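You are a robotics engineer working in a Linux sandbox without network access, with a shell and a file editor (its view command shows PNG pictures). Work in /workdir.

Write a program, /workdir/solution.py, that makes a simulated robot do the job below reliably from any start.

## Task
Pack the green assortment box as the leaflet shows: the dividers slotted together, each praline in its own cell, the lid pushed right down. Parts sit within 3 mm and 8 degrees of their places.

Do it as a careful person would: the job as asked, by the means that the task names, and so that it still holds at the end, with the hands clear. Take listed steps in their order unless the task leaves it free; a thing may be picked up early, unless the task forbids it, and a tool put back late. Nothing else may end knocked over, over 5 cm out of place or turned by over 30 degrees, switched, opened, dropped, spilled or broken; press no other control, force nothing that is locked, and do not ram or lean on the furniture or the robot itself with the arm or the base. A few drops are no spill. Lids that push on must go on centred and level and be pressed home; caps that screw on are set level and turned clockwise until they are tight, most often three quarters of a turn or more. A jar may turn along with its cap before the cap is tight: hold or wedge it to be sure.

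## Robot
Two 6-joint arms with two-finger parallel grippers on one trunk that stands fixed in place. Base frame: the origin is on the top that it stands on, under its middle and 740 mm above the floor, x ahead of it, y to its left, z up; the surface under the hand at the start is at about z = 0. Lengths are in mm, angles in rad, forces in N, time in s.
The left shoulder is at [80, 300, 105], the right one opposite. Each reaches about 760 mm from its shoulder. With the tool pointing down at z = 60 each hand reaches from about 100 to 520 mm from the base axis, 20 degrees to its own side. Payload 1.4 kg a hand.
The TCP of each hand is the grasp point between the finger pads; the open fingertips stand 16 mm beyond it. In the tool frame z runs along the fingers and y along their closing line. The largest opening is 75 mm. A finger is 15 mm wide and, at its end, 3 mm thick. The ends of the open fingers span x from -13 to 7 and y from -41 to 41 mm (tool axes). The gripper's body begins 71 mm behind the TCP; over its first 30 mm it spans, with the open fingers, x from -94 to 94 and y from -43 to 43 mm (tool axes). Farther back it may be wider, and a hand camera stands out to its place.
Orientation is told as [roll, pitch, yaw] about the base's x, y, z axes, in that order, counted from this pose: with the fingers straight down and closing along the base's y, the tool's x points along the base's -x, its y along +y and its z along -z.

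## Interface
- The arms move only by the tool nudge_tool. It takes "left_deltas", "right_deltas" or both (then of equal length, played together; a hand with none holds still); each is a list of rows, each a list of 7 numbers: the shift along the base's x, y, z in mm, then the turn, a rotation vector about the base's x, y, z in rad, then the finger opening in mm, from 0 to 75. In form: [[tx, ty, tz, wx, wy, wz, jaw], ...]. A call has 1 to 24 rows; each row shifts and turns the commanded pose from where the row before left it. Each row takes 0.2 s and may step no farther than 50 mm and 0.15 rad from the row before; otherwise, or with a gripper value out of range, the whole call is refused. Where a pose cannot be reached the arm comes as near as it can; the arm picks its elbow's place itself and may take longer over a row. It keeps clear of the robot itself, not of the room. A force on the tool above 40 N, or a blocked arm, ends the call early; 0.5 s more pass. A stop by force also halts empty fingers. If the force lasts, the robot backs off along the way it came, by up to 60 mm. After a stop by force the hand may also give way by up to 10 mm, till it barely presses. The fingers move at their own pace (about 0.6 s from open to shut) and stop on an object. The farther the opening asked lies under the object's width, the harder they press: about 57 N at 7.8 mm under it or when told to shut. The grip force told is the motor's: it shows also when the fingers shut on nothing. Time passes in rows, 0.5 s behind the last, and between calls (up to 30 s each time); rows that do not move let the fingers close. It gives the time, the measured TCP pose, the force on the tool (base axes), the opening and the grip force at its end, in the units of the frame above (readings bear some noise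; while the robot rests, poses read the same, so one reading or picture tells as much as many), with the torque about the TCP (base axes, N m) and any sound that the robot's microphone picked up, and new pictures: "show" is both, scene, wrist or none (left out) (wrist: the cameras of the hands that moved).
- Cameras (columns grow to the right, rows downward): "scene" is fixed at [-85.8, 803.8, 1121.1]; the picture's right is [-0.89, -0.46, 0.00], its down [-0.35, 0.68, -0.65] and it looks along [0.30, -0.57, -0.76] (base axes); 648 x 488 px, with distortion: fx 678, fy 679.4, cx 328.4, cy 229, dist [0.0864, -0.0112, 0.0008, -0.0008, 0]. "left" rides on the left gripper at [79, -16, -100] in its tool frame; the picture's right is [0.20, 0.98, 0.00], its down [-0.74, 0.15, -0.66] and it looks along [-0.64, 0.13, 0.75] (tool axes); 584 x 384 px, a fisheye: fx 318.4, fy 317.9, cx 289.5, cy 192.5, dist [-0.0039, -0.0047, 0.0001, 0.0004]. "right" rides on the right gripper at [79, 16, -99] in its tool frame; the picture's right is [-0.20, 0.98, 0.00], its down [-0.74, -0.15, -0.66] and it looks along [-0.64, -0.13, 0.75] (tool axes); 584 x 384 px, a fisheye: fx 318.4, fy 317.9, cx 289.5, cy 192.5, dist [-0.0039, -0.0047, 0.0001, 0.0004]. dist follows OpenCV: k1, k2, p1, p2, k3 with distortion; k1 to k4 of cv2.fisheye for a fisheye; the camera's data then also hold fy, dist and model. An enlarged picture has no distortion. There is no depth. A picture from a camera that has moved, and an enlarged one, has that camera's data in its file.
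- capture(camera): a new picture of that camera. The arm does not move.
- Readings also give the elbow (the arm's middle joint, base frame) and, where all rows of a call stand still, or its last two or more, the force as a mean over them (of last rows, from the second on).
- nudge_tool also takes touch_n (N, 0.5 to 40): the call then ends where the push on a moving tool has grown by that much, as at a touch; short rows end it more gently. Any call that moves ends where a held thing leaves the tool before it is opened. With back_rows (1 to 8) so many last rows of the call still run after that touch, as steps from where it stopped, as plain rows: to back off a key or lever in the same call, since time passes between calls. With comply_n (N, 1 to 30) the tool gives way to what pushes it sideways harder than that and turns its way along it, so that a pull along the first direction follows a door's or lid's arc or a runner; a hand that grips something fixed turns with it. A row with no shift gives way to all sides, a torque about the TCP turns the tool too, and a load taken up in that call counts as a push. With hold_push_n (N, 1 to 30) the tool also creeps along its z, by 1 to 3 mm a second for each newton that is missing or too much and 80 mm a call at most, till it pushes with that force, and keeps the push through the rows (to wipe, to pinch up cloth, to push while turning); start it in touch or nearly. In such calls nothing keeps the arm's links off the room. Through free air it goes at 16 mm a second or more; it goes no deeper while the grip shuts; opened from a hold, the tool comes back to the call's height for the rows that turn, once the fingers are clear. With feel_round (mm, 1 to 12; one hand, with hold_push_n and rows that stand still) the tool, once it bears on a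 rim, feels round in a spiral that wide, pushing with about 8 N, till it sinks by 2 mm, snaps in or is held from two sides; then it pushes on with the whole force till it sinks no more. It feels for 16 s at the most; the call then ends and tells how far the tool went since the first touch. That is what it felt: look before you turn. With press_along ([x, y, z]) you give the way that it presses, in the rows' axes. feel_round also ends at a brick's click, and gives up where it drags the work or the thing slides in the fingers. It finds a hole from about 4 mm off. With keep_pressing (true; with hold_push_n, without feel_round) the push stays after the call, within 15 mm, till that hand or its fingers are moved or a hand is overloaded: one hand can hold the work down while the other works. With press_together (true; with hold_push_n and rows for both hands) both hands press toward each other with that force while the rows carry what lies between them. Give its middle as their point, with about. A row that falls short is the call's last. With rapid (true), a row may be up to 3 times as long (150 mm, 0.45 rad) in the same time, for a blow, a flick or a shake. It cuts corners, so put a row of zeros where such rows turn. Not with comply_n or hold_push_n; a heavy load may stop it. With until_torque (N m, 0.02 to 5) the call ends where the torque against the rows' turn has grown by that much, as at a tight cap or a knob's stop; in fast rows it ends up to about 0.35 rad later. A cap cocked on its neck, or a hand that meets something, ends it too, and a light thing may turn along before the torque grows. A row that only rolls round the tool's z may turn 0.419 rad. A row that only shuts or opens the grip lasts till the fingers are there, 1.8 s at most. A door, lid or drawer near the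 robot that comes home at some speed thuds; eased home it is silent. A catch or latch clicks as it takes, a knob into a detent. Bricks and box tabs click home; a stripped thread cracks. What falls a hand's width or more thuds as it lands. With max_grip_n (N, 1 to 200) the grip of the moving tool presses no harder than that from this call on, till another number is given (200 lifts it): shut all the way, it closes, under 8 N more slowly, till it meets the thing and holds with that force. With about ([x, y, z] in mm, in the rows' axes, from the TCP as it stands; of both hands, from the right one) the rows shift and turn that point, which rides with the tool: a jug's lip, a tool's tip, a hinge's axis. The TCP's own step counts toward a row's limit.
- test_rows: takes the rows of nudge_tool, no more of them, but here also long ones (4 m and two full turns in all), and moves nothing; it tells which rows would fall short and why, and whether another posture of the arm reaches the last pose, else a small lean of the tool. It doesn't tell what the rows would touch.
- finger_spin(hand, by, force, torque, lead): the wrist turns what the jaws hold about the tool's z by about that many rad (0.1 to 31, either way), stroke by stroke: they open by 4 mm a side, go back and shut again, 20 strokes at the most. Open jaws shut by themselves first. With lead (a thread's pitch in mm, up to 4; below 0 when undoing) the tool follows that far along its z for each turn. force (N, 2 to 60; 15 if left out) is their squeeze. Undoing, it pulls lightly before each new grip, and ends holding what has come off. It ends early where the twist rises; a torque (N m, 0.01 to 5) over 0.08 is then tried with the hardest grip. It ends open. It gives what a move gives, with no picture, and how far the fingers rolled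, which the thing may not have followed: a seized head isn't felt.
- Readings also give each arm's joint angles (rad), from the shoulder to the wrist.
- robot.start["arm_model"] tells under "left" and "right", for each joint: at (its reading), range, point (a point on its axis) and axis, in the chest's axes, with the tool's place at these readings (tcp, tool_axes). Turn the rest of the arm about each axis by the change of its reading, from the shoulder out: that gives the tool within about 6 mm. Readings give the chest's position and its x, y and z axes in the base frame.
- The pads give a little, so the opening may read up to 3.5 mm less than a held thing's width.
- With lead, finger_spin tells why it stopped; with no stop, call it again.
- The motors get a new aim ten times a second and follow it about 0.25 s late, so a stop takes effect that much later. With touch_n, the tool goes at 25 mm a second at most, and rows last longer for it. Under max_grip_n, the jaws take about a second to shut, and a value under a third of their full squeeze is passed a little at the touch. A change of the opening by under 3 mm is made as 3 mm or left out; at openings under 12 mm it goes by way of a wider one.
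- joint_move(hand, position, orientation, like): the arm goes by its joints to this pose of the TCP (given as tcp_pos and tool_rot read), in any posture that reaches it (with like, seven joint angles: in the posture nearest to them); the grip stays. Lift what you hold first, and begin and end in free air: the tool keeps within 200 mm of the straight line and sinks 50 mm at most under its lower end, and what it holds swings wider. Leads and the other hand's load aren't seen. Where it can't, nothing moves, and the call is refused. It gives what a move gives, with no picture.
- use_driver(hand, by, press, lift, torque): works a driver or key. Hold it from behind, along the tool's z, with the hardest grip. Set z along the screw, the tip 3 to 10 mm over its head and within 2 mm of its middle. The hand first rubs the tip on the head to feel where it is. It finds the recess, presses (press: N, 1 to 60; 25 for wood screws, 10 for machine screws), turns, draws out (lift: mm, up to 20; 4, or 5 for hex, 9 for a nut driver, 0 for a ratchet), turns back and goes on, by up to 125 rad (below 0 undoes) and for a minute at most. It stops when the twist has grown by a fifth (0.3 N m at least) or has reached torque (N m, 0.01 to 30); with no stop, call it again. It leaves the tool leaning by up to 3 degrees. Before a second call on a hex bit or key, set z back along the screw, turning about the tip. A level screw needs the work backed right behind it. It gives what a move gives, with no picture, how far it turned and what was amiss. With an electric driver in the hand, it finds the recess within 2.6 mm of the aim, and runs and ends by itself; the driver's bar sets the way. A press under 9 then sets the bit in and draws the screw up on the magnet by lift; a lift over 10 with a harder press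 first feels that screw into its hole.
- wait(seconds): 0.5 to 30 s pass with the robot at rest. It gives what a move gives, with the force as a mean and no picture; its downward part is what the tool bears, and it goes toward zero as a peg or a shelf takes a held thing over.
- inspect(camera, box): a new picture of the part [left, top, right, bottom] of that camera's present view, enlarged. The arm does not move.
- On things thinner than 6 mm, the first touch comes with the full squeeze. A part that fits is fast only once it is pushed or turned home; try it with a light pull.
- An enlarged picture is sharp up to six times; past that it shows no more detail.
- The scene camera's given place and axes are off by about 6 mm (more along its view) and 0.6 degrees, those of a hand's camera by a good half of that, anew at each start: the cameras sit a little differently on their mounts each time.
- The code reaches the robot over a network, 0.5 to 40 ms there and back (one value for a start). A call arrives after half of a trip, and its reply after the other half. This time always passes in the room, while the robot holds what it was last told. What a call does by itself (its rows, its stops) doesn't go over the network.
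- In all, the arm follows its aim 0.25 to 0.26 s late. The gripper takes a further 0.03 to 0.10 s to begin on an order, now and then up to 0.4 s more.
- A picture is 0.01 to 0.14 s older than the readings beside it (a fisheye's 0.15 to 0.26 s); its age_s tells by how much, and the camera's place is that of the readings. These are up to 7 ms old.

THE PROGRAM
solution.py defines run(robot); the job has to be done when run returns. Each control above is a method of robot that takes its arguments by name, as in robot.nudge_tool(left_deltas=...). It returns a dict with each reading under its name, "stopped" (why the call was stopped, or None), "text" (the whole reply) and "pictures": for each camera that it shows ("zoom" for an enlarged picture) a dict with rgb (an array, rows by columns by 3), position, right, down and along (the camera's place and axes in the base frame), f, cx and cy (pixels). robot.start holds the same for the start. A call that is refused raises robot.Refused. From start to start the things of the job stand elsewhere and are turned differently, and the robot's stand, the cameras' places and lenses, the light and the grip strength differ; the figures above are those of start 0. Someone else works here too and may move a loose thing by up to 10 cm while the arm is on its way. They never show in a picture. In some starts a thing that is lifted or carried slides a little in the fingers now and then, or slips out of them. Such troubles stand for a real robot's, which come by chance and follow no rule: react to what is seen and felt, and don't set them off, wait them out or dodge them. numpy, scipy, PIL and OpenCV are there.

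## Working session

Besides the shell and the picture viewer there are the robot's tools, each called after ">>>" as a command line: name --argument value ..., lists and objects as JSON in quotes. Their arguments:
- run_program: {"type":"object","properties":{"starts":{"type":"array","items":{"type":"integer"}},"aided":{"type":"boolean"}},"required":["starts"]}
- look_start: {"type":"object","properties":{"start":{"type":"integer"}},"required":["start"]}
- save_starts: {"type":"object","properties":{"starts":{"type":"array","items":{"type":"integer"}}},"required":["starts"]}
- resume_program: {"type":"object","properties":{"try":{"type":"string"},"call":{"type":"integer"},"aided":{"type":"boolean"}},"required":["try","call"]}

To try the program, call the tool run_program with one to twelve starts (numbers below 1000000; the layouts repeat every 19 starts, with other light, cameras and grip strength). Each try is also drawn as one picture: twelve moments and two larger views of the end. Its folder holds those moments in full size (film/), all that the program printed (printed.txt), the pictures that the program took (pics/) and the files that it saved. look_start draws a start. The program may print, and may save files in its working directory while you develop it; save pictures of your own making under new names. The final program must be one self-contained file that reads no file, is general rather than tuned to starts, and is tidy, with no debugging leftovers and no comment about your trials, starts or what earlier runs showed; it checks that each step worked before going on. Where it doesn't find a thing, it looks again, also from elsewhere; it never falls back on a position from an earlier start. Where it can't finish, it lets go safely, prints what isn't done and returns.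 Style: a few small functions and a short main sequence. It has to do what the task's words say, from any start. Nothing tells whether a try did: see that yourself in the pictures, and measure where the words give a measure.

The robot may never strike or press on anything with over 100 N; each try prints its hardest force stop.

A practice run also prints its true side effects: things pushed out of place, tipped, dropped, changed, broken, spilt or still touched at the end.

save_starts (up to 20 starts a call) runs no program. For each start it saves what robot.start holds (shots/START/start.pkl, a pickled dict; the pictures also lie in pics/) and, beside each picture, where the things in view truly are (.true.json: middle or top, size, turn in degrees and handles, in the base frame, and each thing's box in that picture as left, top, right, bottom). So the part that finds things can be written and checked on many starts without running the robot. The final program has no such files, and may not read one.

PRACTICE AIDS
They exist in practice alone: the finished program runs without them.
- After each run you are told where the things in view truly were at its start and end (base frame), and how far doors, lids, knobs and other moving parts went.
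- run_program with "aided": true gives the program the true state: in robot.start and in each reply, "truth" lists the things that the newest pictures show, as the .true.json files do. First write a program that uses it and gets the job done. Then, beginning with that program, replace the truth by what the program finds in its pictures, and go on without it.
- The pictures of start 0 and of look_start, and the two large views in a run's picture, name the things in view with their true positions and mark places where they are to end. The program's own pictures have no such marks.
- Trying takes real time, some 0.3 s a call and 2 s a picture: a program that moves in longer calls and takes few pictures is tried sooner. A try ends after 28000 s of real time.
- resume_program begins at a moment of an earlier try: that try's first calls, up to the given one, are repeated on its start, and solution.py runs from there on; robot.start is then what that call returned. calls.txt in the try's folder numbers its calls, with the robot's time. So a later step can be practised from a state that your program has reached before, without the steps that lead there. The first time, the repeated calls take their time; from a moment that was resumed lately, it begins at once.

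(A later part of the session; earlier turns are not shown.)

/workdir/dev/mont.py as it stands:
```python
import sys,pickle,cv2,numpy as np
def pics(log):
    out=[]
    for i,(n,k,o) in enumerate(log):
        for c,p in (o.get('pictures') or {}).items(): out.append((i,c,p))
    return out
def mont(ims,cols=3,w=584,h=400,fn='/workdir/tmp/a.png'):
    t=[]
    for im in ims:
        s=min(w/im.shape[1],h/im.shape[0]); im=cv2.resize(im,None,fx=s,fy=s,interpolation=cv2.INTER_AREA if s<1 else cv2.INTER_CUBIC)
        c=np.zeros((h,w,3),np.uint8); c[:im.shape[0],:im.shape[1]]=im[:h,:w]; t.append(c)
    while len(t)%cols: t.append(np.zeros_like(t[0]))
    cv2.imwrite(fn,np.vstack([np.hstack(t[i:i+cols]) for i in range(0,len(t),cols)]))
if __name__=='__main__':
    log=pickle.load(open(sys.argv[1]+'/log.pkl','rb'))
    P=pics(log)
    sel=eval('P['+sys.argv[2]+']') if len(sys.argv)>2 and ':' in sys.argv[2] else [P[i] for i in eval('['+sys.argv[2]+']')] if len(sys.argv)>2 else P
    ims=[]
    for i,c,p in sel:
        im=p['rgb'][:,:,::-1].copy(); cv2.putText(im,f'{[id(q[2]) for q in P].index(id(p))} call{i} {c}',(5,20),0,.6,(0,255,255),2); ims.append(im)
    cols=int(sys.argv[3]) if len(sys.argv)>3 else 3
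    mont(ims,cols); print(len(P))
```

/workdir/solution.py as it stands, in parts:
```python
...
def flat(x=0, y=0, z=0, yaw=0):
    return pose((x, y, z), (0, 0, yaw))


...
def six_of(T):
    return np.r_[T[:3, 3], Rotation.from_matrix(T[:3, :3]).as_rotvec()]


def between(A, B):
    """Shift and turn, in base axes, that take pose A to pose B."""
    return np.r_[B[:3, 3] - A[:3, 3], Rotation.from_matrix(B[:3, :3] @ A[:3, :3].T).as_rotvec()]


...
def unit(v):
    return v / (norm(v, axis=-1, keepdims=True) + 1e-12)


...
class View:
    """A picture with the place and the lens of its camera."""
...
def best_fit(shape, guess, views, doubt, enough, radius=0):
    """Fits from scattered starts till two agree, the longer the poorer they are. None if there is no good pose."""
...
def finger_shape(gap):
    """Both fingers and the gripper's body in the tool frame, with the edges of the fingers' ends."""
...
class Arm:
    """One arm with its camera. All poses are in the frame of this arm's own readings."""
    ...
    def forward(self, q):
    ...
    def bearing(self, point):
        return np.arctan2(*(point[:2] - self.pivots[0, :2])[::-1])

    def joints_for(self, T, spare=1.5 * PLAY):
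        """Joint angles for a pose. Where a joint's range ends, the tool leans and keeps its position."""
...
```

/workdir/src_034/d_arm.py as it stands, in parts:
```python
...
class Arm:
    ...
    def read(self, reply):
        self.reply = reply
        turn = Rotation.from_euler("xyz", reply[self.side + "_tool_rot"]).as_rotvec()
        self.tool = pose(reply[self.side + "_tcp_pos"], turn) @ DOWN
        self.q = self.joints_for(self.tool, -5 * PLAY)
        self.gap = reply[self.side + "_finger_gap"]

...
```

View /workdir/tmp/a.png

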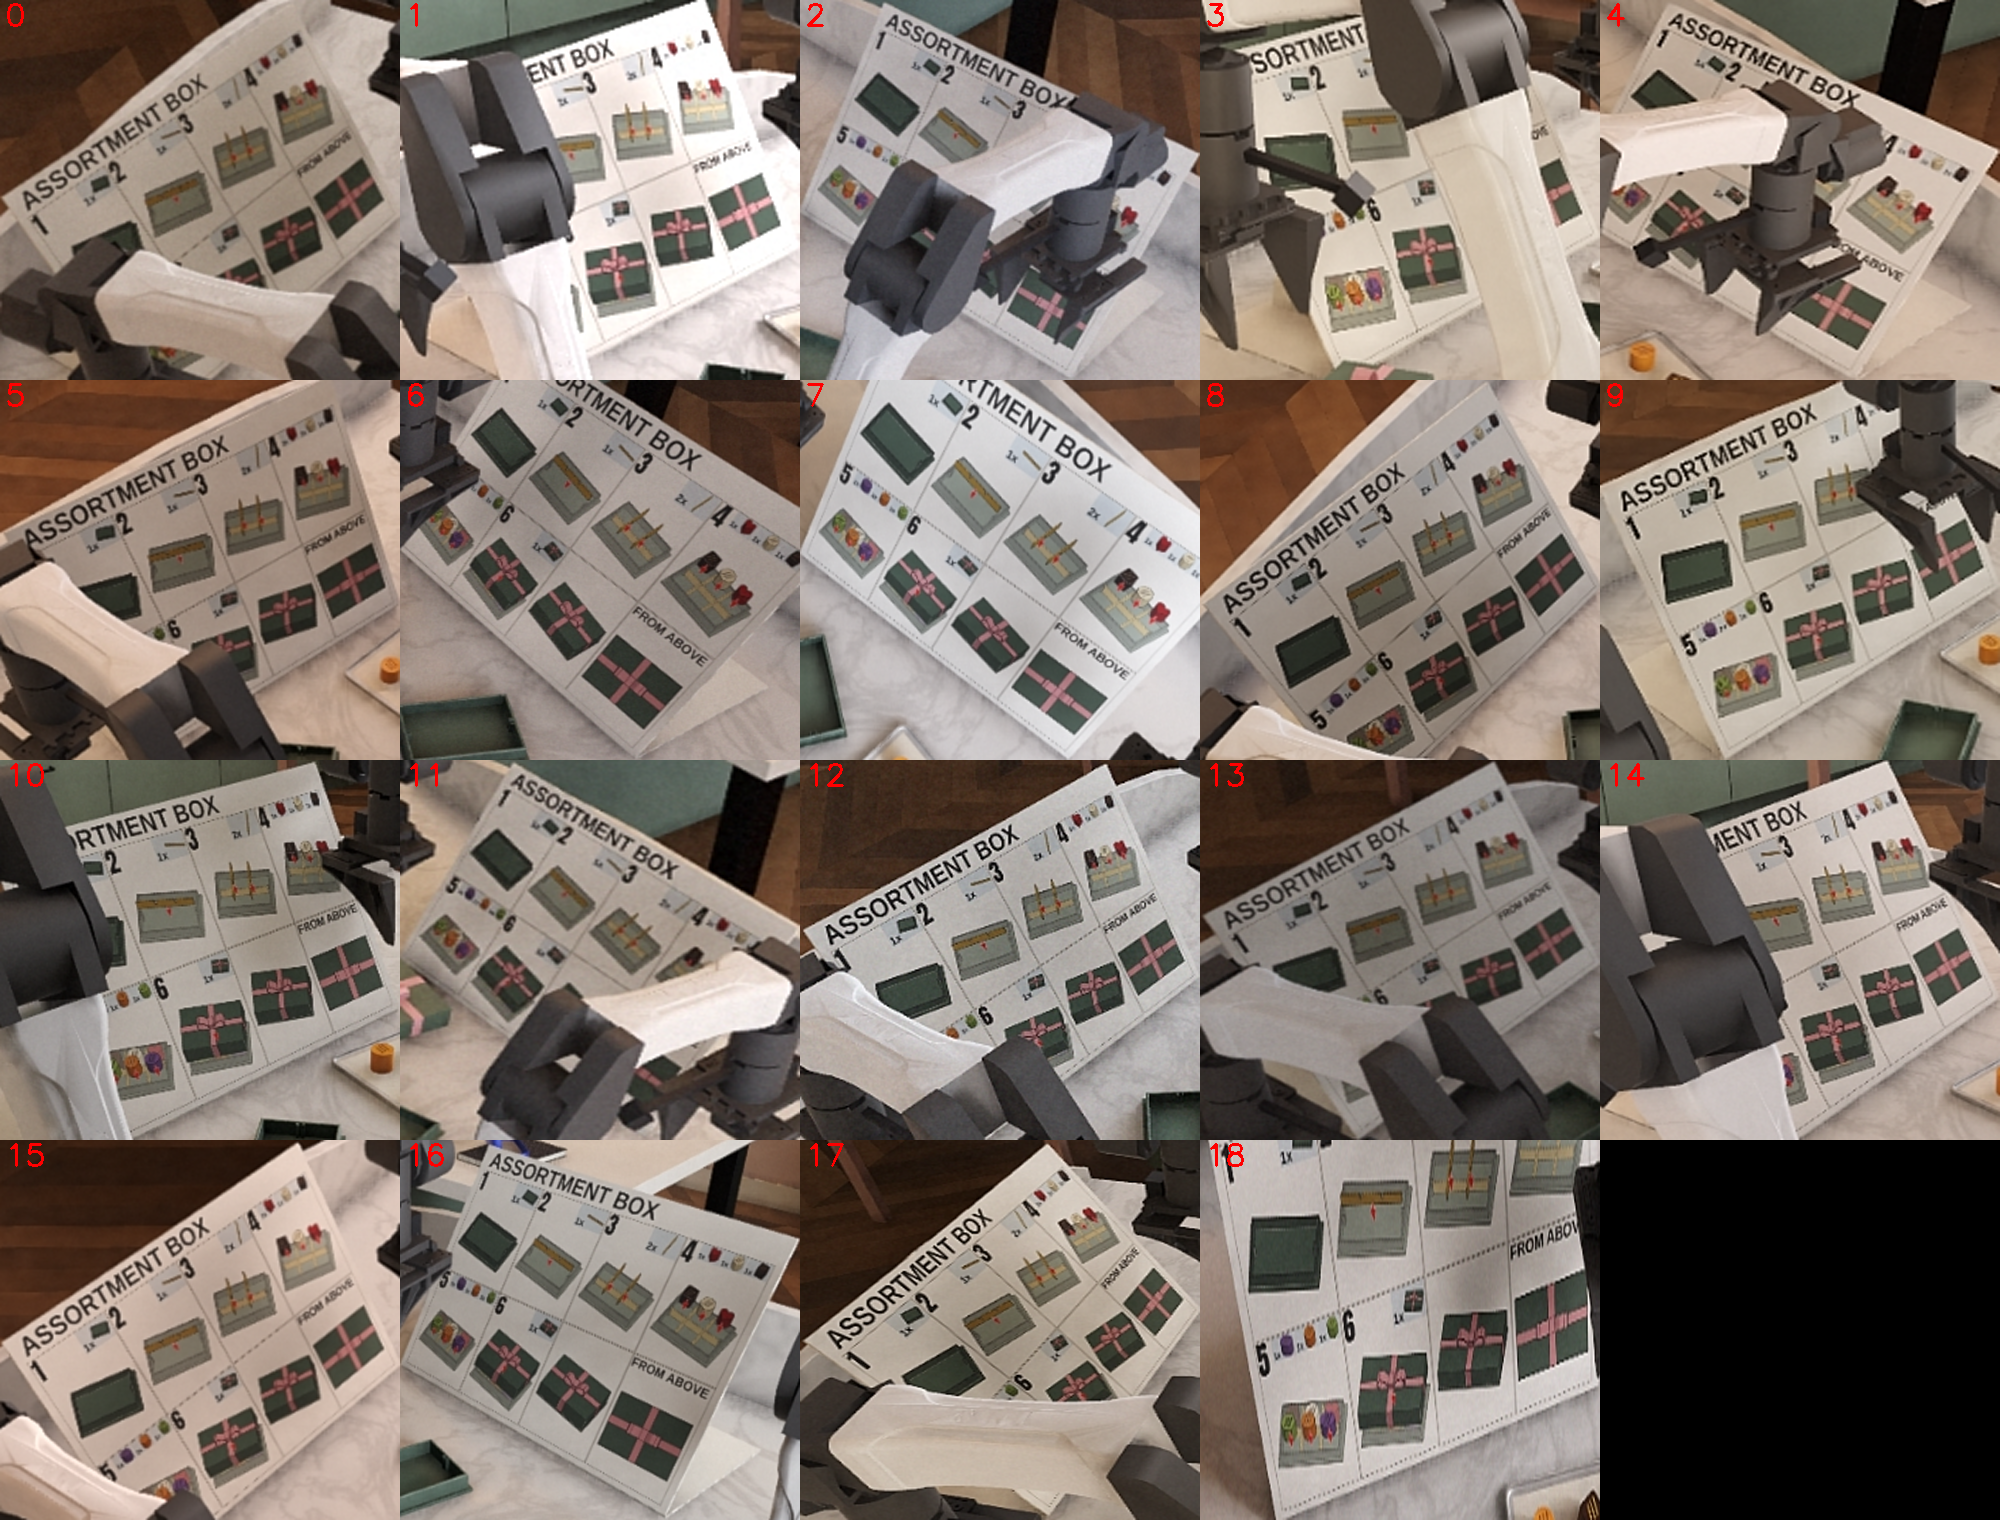

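```bash
cd /workdir && cat dev/v.py; cat dev/s.sh; grep -n "RETRY\|STEP" runs/042_start62/full.txt; sed -n 1,25p runs/042_start62/full.txt | cut -c1-170
```

```text
import sys,pickle,cv2,glob,numpy as np
sys.path.insert(0,'/workdir/dev')
from mont import mont,pics
# usage: v.py RUN "idx" cols width [gamma] [nodots]
run=glob.glob(f'/workdir/runs/{sys.argv[1]}*')[0]
log=pickle.load(open(run+'/log.pkl','rb')); P=pics(log[1:]); ims,_=pickle.load(open(run+'/fits.pkl','rb'))
idx=eval('np.r_['+sys.argv[2]+']'); cols=int(sys.argv[3]); w=int(sys.argv[4]); gam=float(sys.argv[5]) if len(sys.argv)>5 else 0.7
out=[]
for j in idx:
    if j>=len(P): break
    i,c,p=P[j]; im=(255*(p['rgb'][:,:,::-1]/255.)**gam).astype(np.uint8); s=min(w/im.shape[1],w*.8/im.shape[0])
    im=cv2.resize(im,None,fx=s,fy=s,interpolation=cv2.INTER_AREA if s<1 else cv2.INTER_CUBIC); txt=f'{j} c{i+1}'
    for n,(k,q,px,o) in enumerate([a for a in ims if a[0]==j]):
        txt+=' %.2f'%q
        if len(sys.argv)>6: continue
        for a in px: cv2.circle(im,tuple(np.round(((a+.5)*s-.5)*16).astype(int)),12,[(0,0,255),(255,255,0),(0,255,0),(255,0,255)][n%4],-1,cv2.LINE_AA,4)
    cv2.putText(im,txt,(5,18),0,.55,(0,255,255),2); out.append(im)
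mont(out,cols,w,max(i.shape[0] for i in out)); print(len(P))
#!/bin/bash
# condensed log
grep -v -E "\] (fit|colour|stage|TEXT)" /workdir/runs/$1/full.txt | sed -E 's/ +/ /g; s/ F \[.*gap/ gap/; s/\[ /[/g; s/ \]/]/g; s/-?0\. /0 /g' | cut -c1-${2:-130}
3:[4] STEP long divider
48:[115] STEP short divider
87:[181] STEP short divider
131:[252] STEP raspberry praline
134:[263] RETRY the box no longer lies as it did [ 271.2 -270.6  136. ]
174:[405] STEP white praline
199:[457] STEP dark praline
226:[517] STEP pistachio praline
255:[595] STEP orange praline
280:[648] STEP violet praline
305:[702] STEP raspberry praline
310:[705] STEP white praline
315:[708] STEP dark praline
320:[711] STEP pistachio praline
325:[714] STEP orange praline
330:[717] STEP lid
[2] fit 400 [0] q 0.93 (0.91 0.95) tries 2 d [ 4.1  0.3 -0.5  0.1  0.3  0.4] at [395. 293. 117.]
[4] fit 400 [1] q 0.97 (0.96 0.97) tries 2 d [-1.2  3.4 -2.8 -0.2 -0.  -0. ] at [ 401. -289.  126.]
[4] STEP long divider
[10] fit 692 [3] q 0.72 (0.60 0.84) tries 3 d [-0.6  1.1 -0.9  1.   2.1 -0.2] at [294. 110.  -1.]
[14] fit 692 [4] q 0.77 (0.77 0.77) tries 2 d [ 1.2 -0.4 -1.3  0.3  0.1 -0. ] at [294. 111.  -2.]
[17] fit 692 [5] q 0.86 (0.78 0.93) tries 2 d [ 1.3 -1.1  0.5  0.1  0.   0.1] at [294. 113.  -2.]
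[24] gripped box gap 2.5 F 14.1 held err [ 0.   0.1  0.3  0.1  0.  -0.1]
[35] fit 692 [7] q 0.79 (0.65 0.92) tries 2 d [-0.5  3.5 -0.3  1.7  1.8 -0.4] at [204.  41.  -0.]
[38] fit 692 [8] q 0.88 (0.81 0.96) tries 2 d [12.8 -7.4 -1.2 -3.7 -0.8  4.4] at [202.  56.  -2.]
[42] fit 248 [10] q 0.60 (0.58 0.62) tries 13 d [-0.2 -1.  -2.2 -1.5  0.1 -0.7] at [295. 355.   3.]
[45] fit 248 [11] q 0.74 (0.72 0.77) tries 2 d [ 1.3  4.   2.4 -0.4  0.  -0.2] at [291. 357.   5.]
[50] fit 248 [12] q 0.71 (0.71 0.70) tries 4 d [ 0.7  1.   0.3  0.1 -0.2  0.1] at [290. 357.   5.]
[62] gripped long divider gap 1.5 F 19.9 held err [-0.2  0.  -0.8  0.1  0.  -0.1]
[68] fit 692 [13] q 0.86 (0.78 0.93) tries 2 d [ 1.4 -2.2 -0.1 -0.   0.2  0. ] at [ 1. -2. -0.]
[69] fit 692 [14] q 0.82 (0.69 0.95) tries 2 d [-1.3  0.2 -0.7  0.2  0.1 -0.2] at [-1.  0. -1.]
[69] fit 248 [13, 14] q 0.73 (0.71 0.76) tries 2 d [-1.3  0.1 -0.1  0.3 -0.2 -0.1] at [ 2.  2. 44.]
[69] in box [-2.  -2.4 39.5  0.3  0.8  0.7] held [ 1.5  0.1 25.4 -0.3 -0.2  0.2] F [0.2, -0.6, 0.3] gap 1.5
[69] stage 0 3.62 20.78
[78] fit 692 [15] q 0.83 (0.72 0.93) tries 2 d [ 0.5 -0.9 -0.1 -0.   0.   0. ] at [ 1. -1. -0.]
[79] fit 692 [16] q 0.87 (0.79 0.96) tries 2 d [-0.1  0.  -0.2  0.  -0.  -0. ] at [-0.  0. -0.]
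[79] fit 248 [15, 16] q 0.76 (0.73 0.78) tries 2 d [ 0.2  0.   0.   0.1 -0.1 -0. ] at [-1.  0. 24.]
[79] in box [ 1.1 -0.5 19.6 -0.  -0.   0. ] held [ 1.3  0.2 25.4 -0.4 -0.2  0.2] F [0.3, -1.9, 0.6] gap 1.5
[79] stage 0 1.21 0.16
[87] fit 692 [17] q 0.83 (0.73 0.93) tries 2 d [ 0.1 -0.1  0.3 -0.1  0.  -0. ] at [ 0. -0.  0.]
[88] fit 692 [18] q 0.87 (0.79 0.96) tries 2 d [-0.2  0.1 -0.1  0.1  0.  -0. ] at [-0.  0. -0.]
```

```bash
cd /workdir && grep -n -B14 -A14 "RETRY" runs/042_start62/full.txt | cut -c1-170; echo ------; grep -n -B8 -A25 "RETRY the fingers hold" runs/042_start80/full.txt | cut -c1-170; echo -----;  grep -n -B10 -A12 "RETRY" runs/042_start88/full.txt | cut -c1-170
```

```text
120-[237] in box [ 0.5  0.7  6.4  0.1 -0.1 -0.1] held [16.9  0.1 24.1 -0.3 -0.6  0.1] F [-1.5, 0.1, -1.1] gap 1.5
121-[237] stage 2 0.91 0.47
122-[243] fit 692 [61] q 0.76 (0.66 0.86) tries 2 d [ 0.5 -0.4  0.2  0.1  0.1 -0.5] at [ 1. -0.  0.]
123-[244] fit 692 [62] q 0.86 (0.78 0.95) tries 2 d [ 0.8 -0.8 -0.1  0.  -0.  -0.4] at [ 1. -1. -0.]
124-[244] fit 152 [61, 62] q 0.63 (0.65 0.62) tries 10 d [ 0.2 -0.  -0.   0.   0.  -0.1] at [19.  1.  5.]
125-[244] in box [ 0.9  0.5  1.2 -0.2  0.1  0.2] held [16.7  0.1 24.1 -0.4 -0.6  0.2] F [0.3, -0.4, -0.5] gap 1.5
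126-[244] stage 3 1.12 0.24
127-[251] fit 692 [63] q 0.81 (0.67 0.95) tries 2 d [-0.9  2.3 -0.3  0.1  0.  -0.1] at [-1.  2. -0.]
128-[252] fit 692 [64] q 0.88 (0.80 0.95) tries 2 d [-0.1  0.1 -0.1  0.   0.   0. ] at [-0.  0. -0.]
129-[252] fit 152 [63, 64] q 0.61 (0.66 0.56) tries 13 d [ 0.9  1.  -0.   1.5 -0.1  0.3] at [18.  1.  4.]
130-[252] FINAL short divider [ 0.9  1.  -0.   1.5 -0.1  0.3] held [16.7  0.1 24.1 -0.4 -0.6  0.2] F [-0.6, 1.1, -0.8] gap 74.5
131-[252] STEP raspberry praline
132-[259] fit 692 [66] q 0.57 (0.60 0.54) tries 15 d [ 0.1 -0.9  2.   1.6  0.5 -0.1] at [210.  64.   2.]
133-[263] fit 692 [67] q 0.44 (0.45 0.43) tries 18 d [-21.2  18.1   0.6   3.    2.3  -4.4] at [210.  36.   2.]
134:[263] RETRY the box no longer lies as it did [ 271.2 -270.6  136. ]
135-[277] fit 692 [69] q 0.59 (0.60 0.59) tries 14 d [ 0.6 -1.6  2.1  1.6  0.6 -0.1] at [209.  64.   2.]
136-[281] fit 692 [70] q 0.56 (0.44 0.67) tries 18 d [-21.5  17.3   0.3   2.4  -1.9  -4. ] at [211.  36.   2.]
137-[286] fit 692 [71] q 0.60 (0.47 0.72) tries 14 d [ 7.4 -1.6 -3.7  0.3  1.6 -0. ] at [207.  43.  -2.]
138-[300] gripped box gap 2.5 F 14.5 held err [-2.2  0.  -1.9 -0.   0.4 -0.1]
139-[311] fit 692 [73] q 0.66 (0.54 0.79) tries 18 d [ 0.3  0.2 -2.2  0.6  0.5  0.3] at [209.  63.  -2.]
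140-[315] fit 692 [74] q 0.68 (0.66 0.71) tries 6 d [-9.5 17.4  4.1  2.   2.3 -4.5] at [203.  44.   2.]
141-[321] fit 692 [75] q 0.69 (0.66 0.73) tries 6 d [ 0.2 -1.1 -2.   0.1 -0.1  0.1] at [204.  45.  -0.]
142-[333] gripped box gap 2.5 F 14.9 held err [ 0.3  0.1 -0.3  0.  -0.  -0.1]
143-[345] fit 692 [77] q 0.58 (0.59 0.57) tries 15 d [ 0.9 -1.6  2.1  1.5  0.4  0.7] at [208.  63.   2.]
144-[348] fit 692 [78] q 0.75 (0.66 0.84) tries 2 d [-11.7   6.5   1.3   0.4   3.2  -3.8] at [212.  50.   3.]
145-[352] fit 276 [80] q 0.92 (0.94 0.90) tries 2 d [-0.2 -0.1  0.3  0.1  0.3 -0.1] at [ 340. -202.    6.]
146-[355] fit 276 [81] q 0.93 (0.95 0.91) tries 2 d [ 0.   0.  -0.   0.  -0.   0.2] at [ 339. -203.    6.]
147-[360] fit 276 [82] q 0.96 (0.97 0.94) tries 2 d [-1.4  0.5 -0.3 -0.1 -0.2  0.1] at [ 338. -201.    5.]
148-[369] gap 0.4
------
459-[825] fit 692 [216] q 0.72 (0.56 0.89) tries 3 d [-0.9  2.2  0.9  1.8 -0.4  0.6] at [217. -27.   1.]
460-[828] fit 692 [217] q 0.62 (0.51 0.74) tries 11 d [-10.   -0.2  11.5  -0.7   5.1  -3.3] at [207. -26.  12.]
461-[832] fit 380 [219] q 0.90 (0.93 0.87) tries 2 d [ 1.3 -0.1 -1.8  1.2 -2.   1.1] at [371. 201.   8.]
462-[835] fit 380 [220] q 0.88 (0.91 0.85) tries 2 d [ 1.6 -1.   1.7 -0.5 -0.3  0. ] at [372. 203.  10.]
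463-[840] fit 380 [221] q 0.89 (0.92 0.85) tries 2 d [-1.1 -0.7  0.4  0.1  0.1  0. ] at [373. 202.  10.]
464-[851] gripped lid gap 16.2 F 26.1 held err [ 0.6  0.   0.   0.  -0.1 -0.2]
465-[854] TEXT stopped in row 8 (left hand): the held thing left the tool; the commanded pose is now the measured one
466-[854] STOPPED stopped in row 8 (left hand): the held thing left the tool; the commanded pose is now the measured one [] [311.3 112.6 112.7] gap 0.0
467:[855] RETRY the fingers hold nothing [311.6 112.7 112.7]
468-[867] fit 380 [223] q 0.76 (0.78 0.73) tries 2 d [-0.4 -0.2 -0.9  0.4 -2.1  0.2] at [336. 142.   9.]
469-[870] fit 380 [224] q 0.89 (0.92 0.85) tries 2 d [ 0.3 -0.5  1.5 -0.7 -0.2 -0.4] at [337. 142.  11.]
470-[873] fit 380 [225] q 0.88 (0.92 0.84) tries 2 d [-1.8  0.5  0.4  0.  -0.  -0.2] at [337. 140.  11.]
471-[879] gripped lid gap 16.2 F 25.7 held err [ 0.3 -0.  -0.9 -0.  -0.1 -0.2]
472-[884] fit 380 [226] q 0.86 (0.90 0.81) tries 2 d [-0.4 -0.  -3.5  0.1  0.2  0.1] at [-2.  2. 43.]
473-[885] fit 380 [227] q 0.74 (0.76 0.71) tries 2 d [-0.1  0.  -2.4  0.5  0.4  0.6] at [-2.  2. 44.]
474-[885] fit 692 [226, 227] q 0.65 (0.51 0.78) tries 9 d [-2.3 -2.6  1.4 -0.   0.1  0.1] at [-3. -2.  4.]
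475-[885] in box [-0.4 -4.2 38.5  0.4  0.2 -0.1] held [-0.1  0.1 54.8  0.1 -0.2  0.1] F [-0.1, -0.5, -0.4] gap 16.0
476-[885] stage 0 4.38 19.45
477-[894] fit 380 [228] q 0.91 (0.93 0.89) tries 2 d [-0. -0. -0. -0.  0.  0.] at [-0. -1. 24.]
478-[895] fit 380 [229] q 0.76 (0.81 0.71) tries 2 d [ 0.1 -0.7 -0.4 -0.1  0.  -0.1] at [-0.  0. 24.]
479-[895] fit 692 [228, 229] q 0.83 (0.79 0.87) tries 2 d [-0.1 -0.1  0.1 -0.1 -0.   0. ] at [ 0. -1.  0.]
480-[895] in box [ 0.1 -0.2 19.5 -0.   0.  -0.1] held [-0.1  0.1 54.8  0.  -0.2  0.1] F [0.3, 1.2, -2.6] gap 16.0
481-[895] stage 0 0.39 0.06
482-[904] fit 380 [230] q 0.92 (0.94 0.90) tries 2 d [-0.   0.1  0.   0.1  0.1  0. ] at [-1. -0. 18.]
483-[905] fit 380 [231] q 0.76 (0.80 0.71) tries 2 d [-0.3 -0.4  0.2  0.1  0.1 -0. ] at [-0.  0. 18.]
484-[905] fit 692 [230, 231] q 0.84 (0.81 0.87) tries 2 d [-0.   0.1 -0.1 -0.1 -0.  -0. ] at [-0. -0. -0.]
485-[905] in box [ 0.4  0.  14.3  0.1  0.  -0.1] held [-0.1  0.  54.8  0.1 -0.3  0.1] F [-0.5, 1.0, -1.4] gap 16.0
486-[905] stage 1 0.46 0.42
487-[912] pressed [212.9 -32.2  55.2] [2.2, -0.5, 26.8]
488-[919] fit 380 [232] q 0.91 (0.94 0.89) tries 2 d [-0.4 -1.2 -0.6  0.  -0.2  0.2] at [0. 1. 4.]
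489-[920] fit 380 [233] q 0.94 (0.96 0.92) tries 2 d [-0.1  0.5 -0.2  0.4 -0.1  0.1] at [ 0. -1.  4.]
490-[920] fit 692 [232, 233] q 0.87 (0.84 0.91) tries 3 d [-0.  -0.6  0.3 -0.   0.2  0.2] at [-0. -0.  1.]
491-[920] FINAL lid [-0.2 -0.1 -0.5  0.3  0.1 -0.1] held [-0.1  0.  54.8  0.1 -0.3  0.1] F [-2.0, 4.9, -2.9] gap 75.0
492-Done: the box is packed and closed.
-----
33-[66] in box [-0.4  0.2  1.2 -0.1 -0.  -0.1] held [-0.  -0.  24.6  0.1 -0.1  0.2] F [-1.5, 1.8, -1.6] gap 1.6
34-[66] stage 3 0.52 0.22
35-[73] fit 692 [19] q 0.81 (0.67 0.96) tries 2 d [ 1.9  0.9  0.4 -0.2 -0.  -0.1] at [2. 1. 0.]
36-[74] fit 692 [20] q 0.78 (0.60 0.96) tries 2 d [-0.   0.2 -0.2  0.   0.  -0. ] at [-0.  0. -0.]
37-[74] fit 248 [19, 20] q 0.68 (0.67 0.70) tries 6 d [ 0.5  0.2 -0.1 -0.  -0.   0. ] at [-0. -0.  4.]
38-[74] FINAL long divider [ 0.5  0.2 -0.1 -0.  -0.   0. ] held [-0.  -0.  24.6  0.1 -0.1  0.2] F [-3.2, 3.3, -2.3] gap 74.9
39-[74] STEP short divider
40-[78] fit 152 [22] q 0.72 (0.77 0.68) tries 3 d [ 0.4 -1.3 -3.7 -0.5  1.6  0.2] at [253. 274.   1.]
41-[81] fit 152 [23] q 0.85 (0.88 0.83) tries 18 d [ 2.3 -1.2 -4.   0.6  0.4  0.6] at [254. 276.  -3.]
42-[89] fit 152 [24] q 0.66 (0.68 0.63) tries 18 d [-3.1 -0.2 -0.1 -0.5 -0.7 -0.1] at [254. 273.  -3.]
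43:[107] RETRY the fingers don't get round the short divider [255.4 290.2  25.7]
44-[119] fit 152 [26] q 0.75 (0.79 0.70) tries 2 d [ 0.2 -0.4 -1.2  1.7 -0.5  1. ] at [215. 280.   4.]
45-[123] fit 152 [27] q 0.67 (0.63 0.71) tries 7 d [-0.4 -2.  -1.3  0.6  0.5 -0.4] at [216. 279.   2.]
46-[129] fit 152 [28] q 0.69 (0.71 0.66) tries 6 d [-0.3  4.  -2.1 -0.7 -0.2 -0.2] at [212. 280.   1.]
47-[140] gripped short divider gap 1.6 F 18.9 held err [ 0.2 -0.  -1.2  0.   0.   0.1]
48-[147] fit 692 [29] q 0.79 (0.63 0.96) tries 2 d [-0.6 -2.2 -1.3  0.1 -0.1  0.1] at [-1. -2. -1.]
49-[148] fit 692 [30] q 0.77 (0.59 0.95) tries 2 d [-3.7 -4.4  1.8 -0.4  0.2 -0.1] at [-4. -4.  2.]
50-[148] fit 152 [29, 30] q 0.63 (0.61 0.65) tries 11 d [-0.2  0.2  3.9 -0.   0.9 -0.2] at [-18.   0.  56.]
51-[148] in box [ 0.4 -0.7 51.7  0.6  1.3  0.6] held [18.   0.1 21.8 -0.   0.9  0.1] F [0.1, -0.2, 0.6] gap 1.6
52-[148] stage 0 1.13 33.02
53-[158] fit 692 [31] q 0.78 (0.59 0.97) tries 2 d [-0.7 -0.3 -0.1 -0.   0.   0.3] at [-1. -0. -0.]
54-[159] fit 692 [32] q 0.65 (0.54 0.77) tries 9 d [ 0.1 -0.6 -0.5 -0.1  0.   0.1] at [ 0. -1. -0.]
55-[159] fit 152 [31, 32] q 0.68 (0.69 0.68) tries 6 d [ 0.1  0.  -0.   0.2 -0.4 -0. ] at [-17.   1.  22.]
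```

```bash
cd /workdir && python3 - <<'E'
import glob,re
n=0
for d in sorted(glob.glob('runs/0*')):
    try: t=open(d+'/full.txt').read()
    except: continue
    if 'STEP' not in t: continue
    n+=1
    step=None
    for l in t.split('\n'):
        if 'STEP' in l: step=l.split('STEP')[1]
        if 'held thing left' in l and 'STOPPED' in l or 'hold nothing' in l and 0: print(d,step,l[:8],l[-40:], 'DONE' if 'Done:' in t else t[-100:].replace('\n','|'))
print(n)
E
grep -l "hold nothing" runs/*/full.txt | wc -l; ls runs | wc -l
```

```text
runs/019_start0  raspberry praline [289] ST ured one [] [241.6 -17.2  63.6] gap 14.2 part.name} is nowhere to be seen")|<run_path>.Trouble: the raspberry praline is nowhere to be seen||
runs/019_start1  pistachio praline [1055] S ed one [] [ 260.5 -284.1   72.4] gap 5.6 rouble(f"the {part.name} is nowhere to be seen")|<run_path>.Trouble: the box is nowhere to be seen||
runs/019_start3  lid [757] ST sured one [] [231.6  58.7 149.3] gap 0.0 rouble(f"the {part.name} is nowhere to be seen")|<run_path>.Trouble: the box is nowhere to be seen||
runs/022_start2  pistachio praline [602] ST ed one [] [ 240.1 -371.1  111.5] gap 0.0 DONE
runs/022_start7  pistachio praline [753] ST d one [] [ 263.6 -192.1   69.5] gap 14.2 DONE
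runs/022_start7  orange praline [829] ST ured one [] [335.3 -77.6  68.4] gap 14.5 DONE
runs/023_start1  violet praline [563] ST d one [] [ 260.8 -222.8   33.4] gap 20.5 DONE
runs/023_start14  pistachio praline [428] ST d one [] [ 270.5 -298.5   25.6] gap 23.0 DONE
runs/023_start15  pistachio praline [426] ST d one [] [ 272.2 -306.2   30.5] gap 22.8 DONE
runs/023_start16  dark praline [485] ST d one [] [ 340.1 -147.7   69.8] gap 22.0 DONE
runs/023_start17  raspberry praline [290] ST d one [] [ 331.6 -312.7   34.1] gap 21.8 DONE
runs/023_start18  raspberry praline [303] ST d one [] [ 314.7 -287.9   32.9] gap 21.1 DONE
runs/023_start18  pistachio praline [511] ST d one [] [ 277.4 -208.7   83.6] gap 19.7 DONE
runs/033_start54  pistachio praline [558] ST d one [] [ 277.5 -206.9   74.2] gap 16.1 DONE
runs/042_start80  lid [854] ST sured one [] [311.3 112.6 112.7] gap 0.0 DONE
92
6
147
```

```bash
cd /workdir && cat > tmp/r.py <<'E'
import sys,pickle,numpy as np
sys.path.insert(0,'/workdir')
import solution as S
class R: pass
r=R(); r.start=pickle.load(open('/workdir/shots/3/start.pkl','rb'))
A=S.Arm(r,'right'); print(A.pivots[0])
for z in (35,55,80,112,135):
    out=[]
    for reach in (400,420,440,460,480,500):
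        p=A.pivots[0,:2]+reach*np.array([.35,.937])
        T=S.flat(*p,z,A.bearing(p))@S.DOWN
        e=S.between(A.forward(A.joints_for(T))[0],T)
        out.append('%.1f/%.1f'%(S.norm(e[:3]),np.degrees(S.norm(e[3:]))))
    print(z,out)
E
python3 tmp/r.py; for d in runs/04[12]_*; do echo $d $(grep -c "gripped box" $d/full.txt); done | tr '\n' ' '; grep -n "gripped box" runs/042_start{66,47,85,80}/full.txt; sed -n 1,22p runs/042_start66/full.txt | cut -c1-150
```

```text
[  60.1 -299.9   64. ]
35 ['0.0/0.0', '0.0/0.0', '0.0/0.0', '0.1/0.9', '0.3/4.7', '0.6/8.9']
55 ['0.0/0.0', '0.0/0.0', '0.0/0.0', '0.2/3.0', '0.4/6.7', '0.7/10.7']
80 ['0.0/0.0', '0.0/0.0', '0.1/2.6', '0.3/5.8', '0.6/9.3', '0.9/13.2']
112 ['0.1/1.3', '0.2/3.9', '0.4/6.8', '0.6/9.8', '0.8/13.2', '1.1/16.9']
135 ['0.3/4.8', '0.4/7.3', '0.6/10.0', '0.7/12.9', '1.0/16.2', '1.3/19.8']
runs/041_start47 2 runs/041_start62 1 runs/041_start66 2 runs/041_start70 1 runs/041_start71 0 runs/041_start72 0 runs/041_start73 1 runs/041_start74 0 runs/041_start75 1 runs/041_start76 1 runs/041_start77 0 runs/041_start78 1 runs/042_start47 2 runs/042_start62 3 runs/042_start66 2 runs/042_start80 1 runs/042_start81 1 runs/042_start82 1 runs/042_start83 2 runs/042_start84 1 runs/042_start85 2 runs/042_start86 0 runs/042_start87 0 runs/042_start88 1 runs/042_start66/full.txt:7:[30] gripped box gap 2.6 F 14.4 held err [ 0.4  0.  -0.6  0.1 -0.   0.1]
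runs/042_start66/full.txt:11:[60] gripped box gap 2.6 F 14.8 held err [-0.1  0.1 -0.2  0.1  0.   0.3]
runs/042_start47/full.txt:7:[31] gripped box gap 2.7 F 14.1 held err [ 0.8 -0.   0.1 -0.1 -0.   0.2]
runs/042_start47/full.txt:11:[65] gripped box gap 2.7 F 15.2 held err [ 0.5 -0.1 -0.3 -0.1 -0.2  0.1]
runs/042_start85/full.txt:7:[32] gripped box gap 2.6 F 13.9 held err [-0.3  0.   0.2  0.   0.   0.1]
runs/042_start85/full.txt:11:[64] gripped box gap 2.6 F 15.2 held err [-0.7  0.   0.   0.1  0.  -0.1]
runs/042_start80/full.txt:7:[26] gripped box gap 2.7 F 12.4 held err [ 0.2 -0.   0.5 -0.   0.2 -0.1]
[2] fit 400 [0] q 0.94 (0.91 0.97) tries 17 d [ 7.  -6.7 -7.7 -0.2  0.2  0.2] at [394. 285. 130.]
[4] fit 400 [1] q 0.92 (0.92 0.93) tries 2 d [ 1.7  0.9 -2.6 -0.  -0.  -0.1] at [ 397. -292.  129.]
[4] STEP long divider
[10] fit 692 [3] q 0.78 (0.63 0.93) tries 2 d [ 9.6  3.1  7.2  0.2  3.1 -1.9] at [ 277. -138.    7.]
[15] fit 692 [4] q 0.75 (0.60 0.90) tries 12 d [31.4 -7.9 -8.6 -0.4 -7.6  2.4] at [ 270. -107.   -3.]
[20] fit 692 [5] q 0.81 (0.69 0.94) tries 2 d [-2.6 -1.8  0.1 -0.3 -0.1  0.2] at [ 273. -109.   -3.]
[30] gripped box gap 2.6 F 14.4 held err [ 0.4  0.  -0.6  0.1 -0.   0.1]
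[42] fit 692 [7] q 0.75 (0.66 0.84) tries 2 d [ 1.8  2.2  3.   0.7  2.5 -1.7] at [213. -77.   3.]
[47] fit 692 [8] q 0.78 (0.62 0.94) tries 4 d [28.9 -5.2 -5.3  0.6 -7.2  2.5] at [203. -49.  -4.]
[51] fit 692 [9] q 0.80 (0.66 0.95) tries 2 d [-2.4 -2.3  0.3 -0.3 -0.1  0. ] at [207. -50.  -4.]
[60] gripped box gap 2.6 F 14.8 held err [-0.1  0.1 -0.2  0.1  0.   0.3]
[71] fit 692 [11] q 0.74 (0.65 0.83) tries 2 d [ 1.9  3.   3.1  0.9  2.5 -1.4] at [211. -71.   3.]
[74] fit 692 [12] q 0.82 (0.67 0.96) tries 4 d [ 13.4 -22.1   8.3  -5.7  -4.    0.9] at [224. -49.  10.]
[78] fit 248 [14] q 0.43 (0.39 0.47) tries 18 d [-10.8  -0.3   2.1  -2.1  -0.7   1.1] at [203. 144.   7.]
[78] fit 248 [14] q 0.41 (0.40 0.43) tries 18 d [ 5.  -1.3 -2.  -1.2  2.4 -0.3] at [208. 181.   3.]
[78] fit 248 [14] q 0.59 (0.54 0.63) tries 14 d [10.   0.2  3.5  0.   1.2 -3.6] at [284. 155.   9.]
[78] not whole
[78] fit 248 [14] q 0.39 (0.38 0.40) tries 18 d [11.8 -3.5 -2.6 -0.9  2.9 -0.5] at [208. 180.   2.]
[80] fit 248 [15] q 0.40 (0.39 0.40) tries 18 d [ 2.9 -1.8 -1.  -2.1  1.9  0.1] at [209. 183.   4.]
[80] fit 248 [15] q 0.47 (0.44 0.51) tries 18 d [-8.5 -0.9  2.3 -2.1 -0.4  1.3] at [204. 146.   7.]
[80] fit 248 [15] q 0.53 (0.51 0.55) tries 18 d [ 1.1  1.4  4.2  0.6  0.7 -3. ] at [285. 158.   9.]
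[83] fit 248 [16] q 0.78 (0.72 0.84) tries 2 d [ 0.9  0.9 -3.1 -0.2 -0.3 -0.6] at [284. 159.   6.]
```

```bash
cd /workdir && grep -h "fit 400 " runs/03[2-4]_*/full.txt runs/04[12]_*/full.txt | sed -E 's/.*\] q/q/; s/ at .*//' | sort -k6 -n -r | awk '{print}' | head -24; echo; grep -h "fit 400 " runs/03[2-4]_*/full.txt runs/04[12]_*/full.txt | sed -E 's/.*\] q/q/; s/ at .*//' | sort -k2 -n | head -8
```

```text
q 0.94 (0.91 0.97) tries 17 d [ 7.  -6.7 -7.7 -0.2  0.2  0.2]
q 0.94 (0.91 0.97) tries 17 d [ 7.  -6.7 -7.7 -0.2  0.2  0.2]
q 0.94 (0.91 0.97) tries 17 d [ 7.  -6.7 -7.7 -0.2  0.2  0.2]
q 0.98 (0.97 0.98) tries 2 d [-4.9 -3.1  4.7 -0.1  0.5  0.2]
q 0.97 (0.97 0.98) tries 2 d [-1.5 -4.8  4.5 -0.2  0.3  0.1]
q 0.97 (0.97 0.98) tries 2 d [-0.9 -0.1 -3.3  0.1  0.3  0.1]
q 0.97 (0.97 0.97) tries 2 d [-4.5 -4.8  4.  -0.3  0.5  0.1]
q 0.97 (0.96 0.98) tries 2 d [-1.5 -0.4 -0.   0.1  0.1 -0.1]
q 0.97 (0.96 0.97) tries 2 d [-3.2 -2.3 -3.6  0.2  0.2 -0.2]
q 0.97 (0.96 0.97) tries 2 d [-2.5 -3.6  4.4  0.1  0.2  0. ]
q 0.97 (0.96 0.97) tries 2 d [-2.2 -0.1  3.2 -0.  -0.1  0.2]
q 0.97 (0.96 0.97) tries 2 d [-1.2  3.4 -2.8 -0.2 -0.  -0. ]
q 0.97 (0.96 0.97) tries 2 d [-1.2  3.4 -2.8 -0.2 -0.  -0. ]
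q 0.97 (0.96 0.97) tries 2 d [-1.2  3.4 -2.8 -0.2 -0.  -0. ]
q 0.97 (0.95 0.98) tries 2 d [-6.   1.1  0.3 -0.   0.5  0.2]
q 0.97 (0.95 0.98) tries 2 d [-2.3 -2.4 -2.4 -0.2  0.2  0.4]
q 0.97 (0.95 0.98) tries 2 d [ 2.7 -0.8 -5.7  0.2  0.5 -0.2]
q 0.97 (0.95 0.98) tries 2 d [ 0.6  0.6 -3.3  0.3  0.2 -0. ]
q 0.96 (0.95 0.98) tries 2 d [-4.  -0.6  1.1 -0.1  0.2  0.1]
q 0.96 (0.95 0.98) tries 2 d [ 1.  -1.2 -2.3  0.   0.1  0.1]
q 0.96 (0.95 0.97) tries 2 d [-2.3  0.5  4.6 -0.1  0.3 -0.1]
q 0.96 (0.95 0.97) tries 2 d [-1.7 -1.9  0.1  0.   0.   0.2]
q 0.96 (0.95 0.96) tries 2 d [ 3.1  2.2 -2.3 -0.3 -0.1  0.2]
q 0.96 (0.94 0.98) tries 2 d [-5.8  0.7 -0.1 -0.3  0.4  0.1]

q 0.83 (0.83 0.83) tries 2 d [-3.2 -0.3 -0.3  0.1  0.1 -0.2]
q 0.83 (0.84 0.83) tries 2 d [-3.2 -0.3 -0.3  0.1  0.1 -0.2]
q 0.83 (0.84 0.83) tries 2 d [-3.2 -0.3 -0.3  0.1  0.1 -0.2]
q 0.83 (0.84 0.83) tries 2 d [-3.2 -0.3 -0.3  0.1  0.1 -0.2]
q 0.84 (0.80 0.87) tries 2 d [-6.3  3.4  3.8  0.1  0.1  0.4]
q 0.85 (0.82 0.89) tries 2 d [-1.2  1.   1.   0.2  0.2  0.2]
q 0.88 (0.83 0.94) tries 2 d [-2.4 -3.7 -2.1 -0.2  0.3  0. ]
q 0.88 (0.85 0.92) tries 2 d [ 0.8 -0.   3.7 -0.1  0.   0.1]
```

```bash
cd /workdir && cat > dev/cal.py <<'E'
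import sys,pickle,glob,numpy as np,time
sys.path.insert(0,'/workdir')
import solution as S
from numpy.linalg import inv,norm
S.note=lambda *a:INFO.__setitem__(a[0],a[1:])
INFO={}
cases=[]
for d in sorted(glob.glob('/workdir/runs/042_*')):
    L=pickle.load(open(d+'/log.pkl','rb')); _,F=pickle.load(open(d+'/fits.pkl','rb'))
    pics=[(k,o) for n,k,o in L[:8] if n=='inspect'][:2]
    for (k,o),f in zip(pics,F[:2]):
        v=S.View(o['pictures']['zoom']); v.pose=f[4][0][1]
        cases.append((v,f[1],f[2],o[k['camera']+'_finger_gap'] if k['camera']+'_finger_gap' in o else 74.9))
rng=np.random.default_rng(1)
jobs=[(c,S.unit(rng.normal(size=3))*rng.uniform(8,18),rng.normal(size=3)*.005) for c in cases for _ in range(3)]
for doubt,radius in eval(sys.argv[1]):
    bad=0;tries=[];t=time.time();errs=[]
    for (v,g,T,gap),off,rot in jobs:
        guess=g.copy(); guess[:3,3]=T[:3,3]+off
        r=S.best_fit(S.finger_shape(gap),guess,[v],(doubt,)*3+(.005,)*3,0.5,radius)
        e=99 if r is None else norm(S.six_of(inv(T)@r)*S.REACH_MM)
        bad+=e>1; tries.append(INFO['fit'][-1]+1); errs.append(e)
    print(doubt,radius,'bad',bad,'of',len(jobs),'tries',np.percentile(tries,[50,90,100]),'err',np.percentile(errs,[50,90]).round(2),round(time.time()-t))
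E
python3 dev/cal.py "[(3,0),(3,18),(5,18),(7,18)]"
```

```text
3 0 bad 17 of 72 tries [ 7. 18. 18.] err [ 0.2 99. ] 25
3 18 bad 0 of 72 tries [ 4.  4. 16.] err [0.17 0.36] 12
5 18 bad 0 of 72 tries [3. 4. 8.] err [0.18 0.37] 11
7 18 bad 0 of 72 tries [3. 4. 6.] err [0.19 0.37] 10
```

```bash
cd /workdir && python3 - <<'E'
import glob,re,numpy as np,collections
rows=[]; R=collections.Counter()
for d in sorted(glob.glob('runs/03[2-4]_*')+glob.glob('runs/04[12]_*')):
    for l in open(d+'/full.txt'):
        m=re.match(r'\[(\d+)\] fit 692 \[(\d+)\] q (\S+) .* tries (\d+) d \[(.*?)\]',l)
        if m:
            v=np.array(m[5].split(),float); rows.append((np.linalg.norm(v[:3]),d[5:],m[1],m[3],m[4],v))
        if 'RETRY' in l: R[re.sub(r'(dark|white|raspberry|pistachio|orange|violet) ','',l.split('RETRY')[1].split('[')[0])]+=1
for r in sorted(rows,key=lambda r:-r[0])[:32]: print('%.0f'%r[0],*r[1:])
for k,v in R.most_common(): print(v,k)
E
```

```text
48 041_start78 14 0.59 14 [-47.7   2.6   2.2   3.3  -0.8   2.2]
44 042_start84 14 0.85 4 [ 42.3 -10.3   3.2  -1.2   0.9  -3.2]
36 042_start85 10 0.67 7 [-35.2   3.1   4.4  -0.1   2.   -1.7]
34 042_start83 693 0.76 4 [32.3  1.4  8.8  3.6 -4.7 -2.1]
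34 042_start66 15 0.75 12 [31.4 -7.9 -8.6 -0.4 -7.6  2.4]
33 034_start64 787 0.77 12 [31.7  2.2  9.3  3.9 -4.6 -2.1]
33 041_start66 15 0.74 12 [31.  -8.3 -8.  -0.3 -7.6  2.4]
33 033_start45 757 0.72 8 [31.9  0.3  8.6  3.6 -4.6 -2. ]
33 034_start47 15 0.73 6 [30.4 -9.  -7.8 -1.3 -7.2  2.6]
33 042_start83 45 0.88 4 [30.3  3.9 11.3  4.  -4.6 -2.3]
33 033_start47 15 0.73 8 [30.3 -8.4 -8.4  0.2 -7.1  2.1]
32 034_start64 45 0.88 4 [30.1  4.5 11.1  4.1 -4.3 -2.1]
32 033_start45 45 0.79 4 [30.2  3.9 10.7  4.2 -4.5 -2.2]
32 041_start47 15 0.73 6 [30.4 -9.3 -4.9 -1.7 -7.2  2.6]
31 042_start47 15 0.73 6 [29.1 -8.5 -7.4  0.4 -7.   2.4]
31 034_start66 15 0.76 4 [29.3 -8.1 -6.6 -0.5 -7.2  2.3]
31 041_start62 267 0.48 18 [-24.   19.3  -1.3   3.3   2.1  -4.3]
31 032_start13 46 0.78 4 [-27.6  13.2  -3.7  -0.6   4.4   0.8]
30 041_start70 604 0.82 6 [-27.4  12.7  -3.7  -0.9   4.5   1.1]
30 032_start13 636 0.71 8 [-27.4  11.7  -4.3  -1.1   4.2   1. ]
30 041_start70 50 0.84 6 [-27.4  12.1  -2.7  -0.9   4.5   1.4]
30 042_start66 47 0.78 4 [28.9 -5.2 -5.3  0.6 -7.2  2.5]
30 041_start66 52 0.79 4 [28.6 -5.  -5.5  0.4 -7.1  2.5]
29 041_start47 58 0.73 4 [28.5 -4.7 -5.9  0.3 -7.   2.4]
29 034_start66 46 0.78 4 [28.5 -4.5 -5.6  0.4 -7.1  2.4]
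29 042_start85 15 0.77 4 [27.  -8.7 -6.5 -0.3 -6.3  2.3]
29 034_start62 320 0.45 18 [-23.5  17.    0.4   3.    2.1  -4.6]
29 042_start47 49 0.75 4 [28.  -5.  -5.5  0.4 -7.   2.6]
29 042_start85 49 0.76 8 [28.  -4.6 -5.8  0.4 -6.9  2.4]
29 034_start47 49 0.75 4 [27.8 -4.2 -5.5  0.3 -6.9  2.5]
29 041_start66 833 0.73 6 [ 13.7 -23.7   8.4  -5.8  -4.    0.9]
29 033_start47 51 0.75 4 [27.5 -5.  -5.9  0.5 -6.8  2.4]
21  the praline no longer lies as it did 
6  the box no longer lies as it did 
2  the fingers hold nothing 
1  the fingers don't get round the short divider 
```

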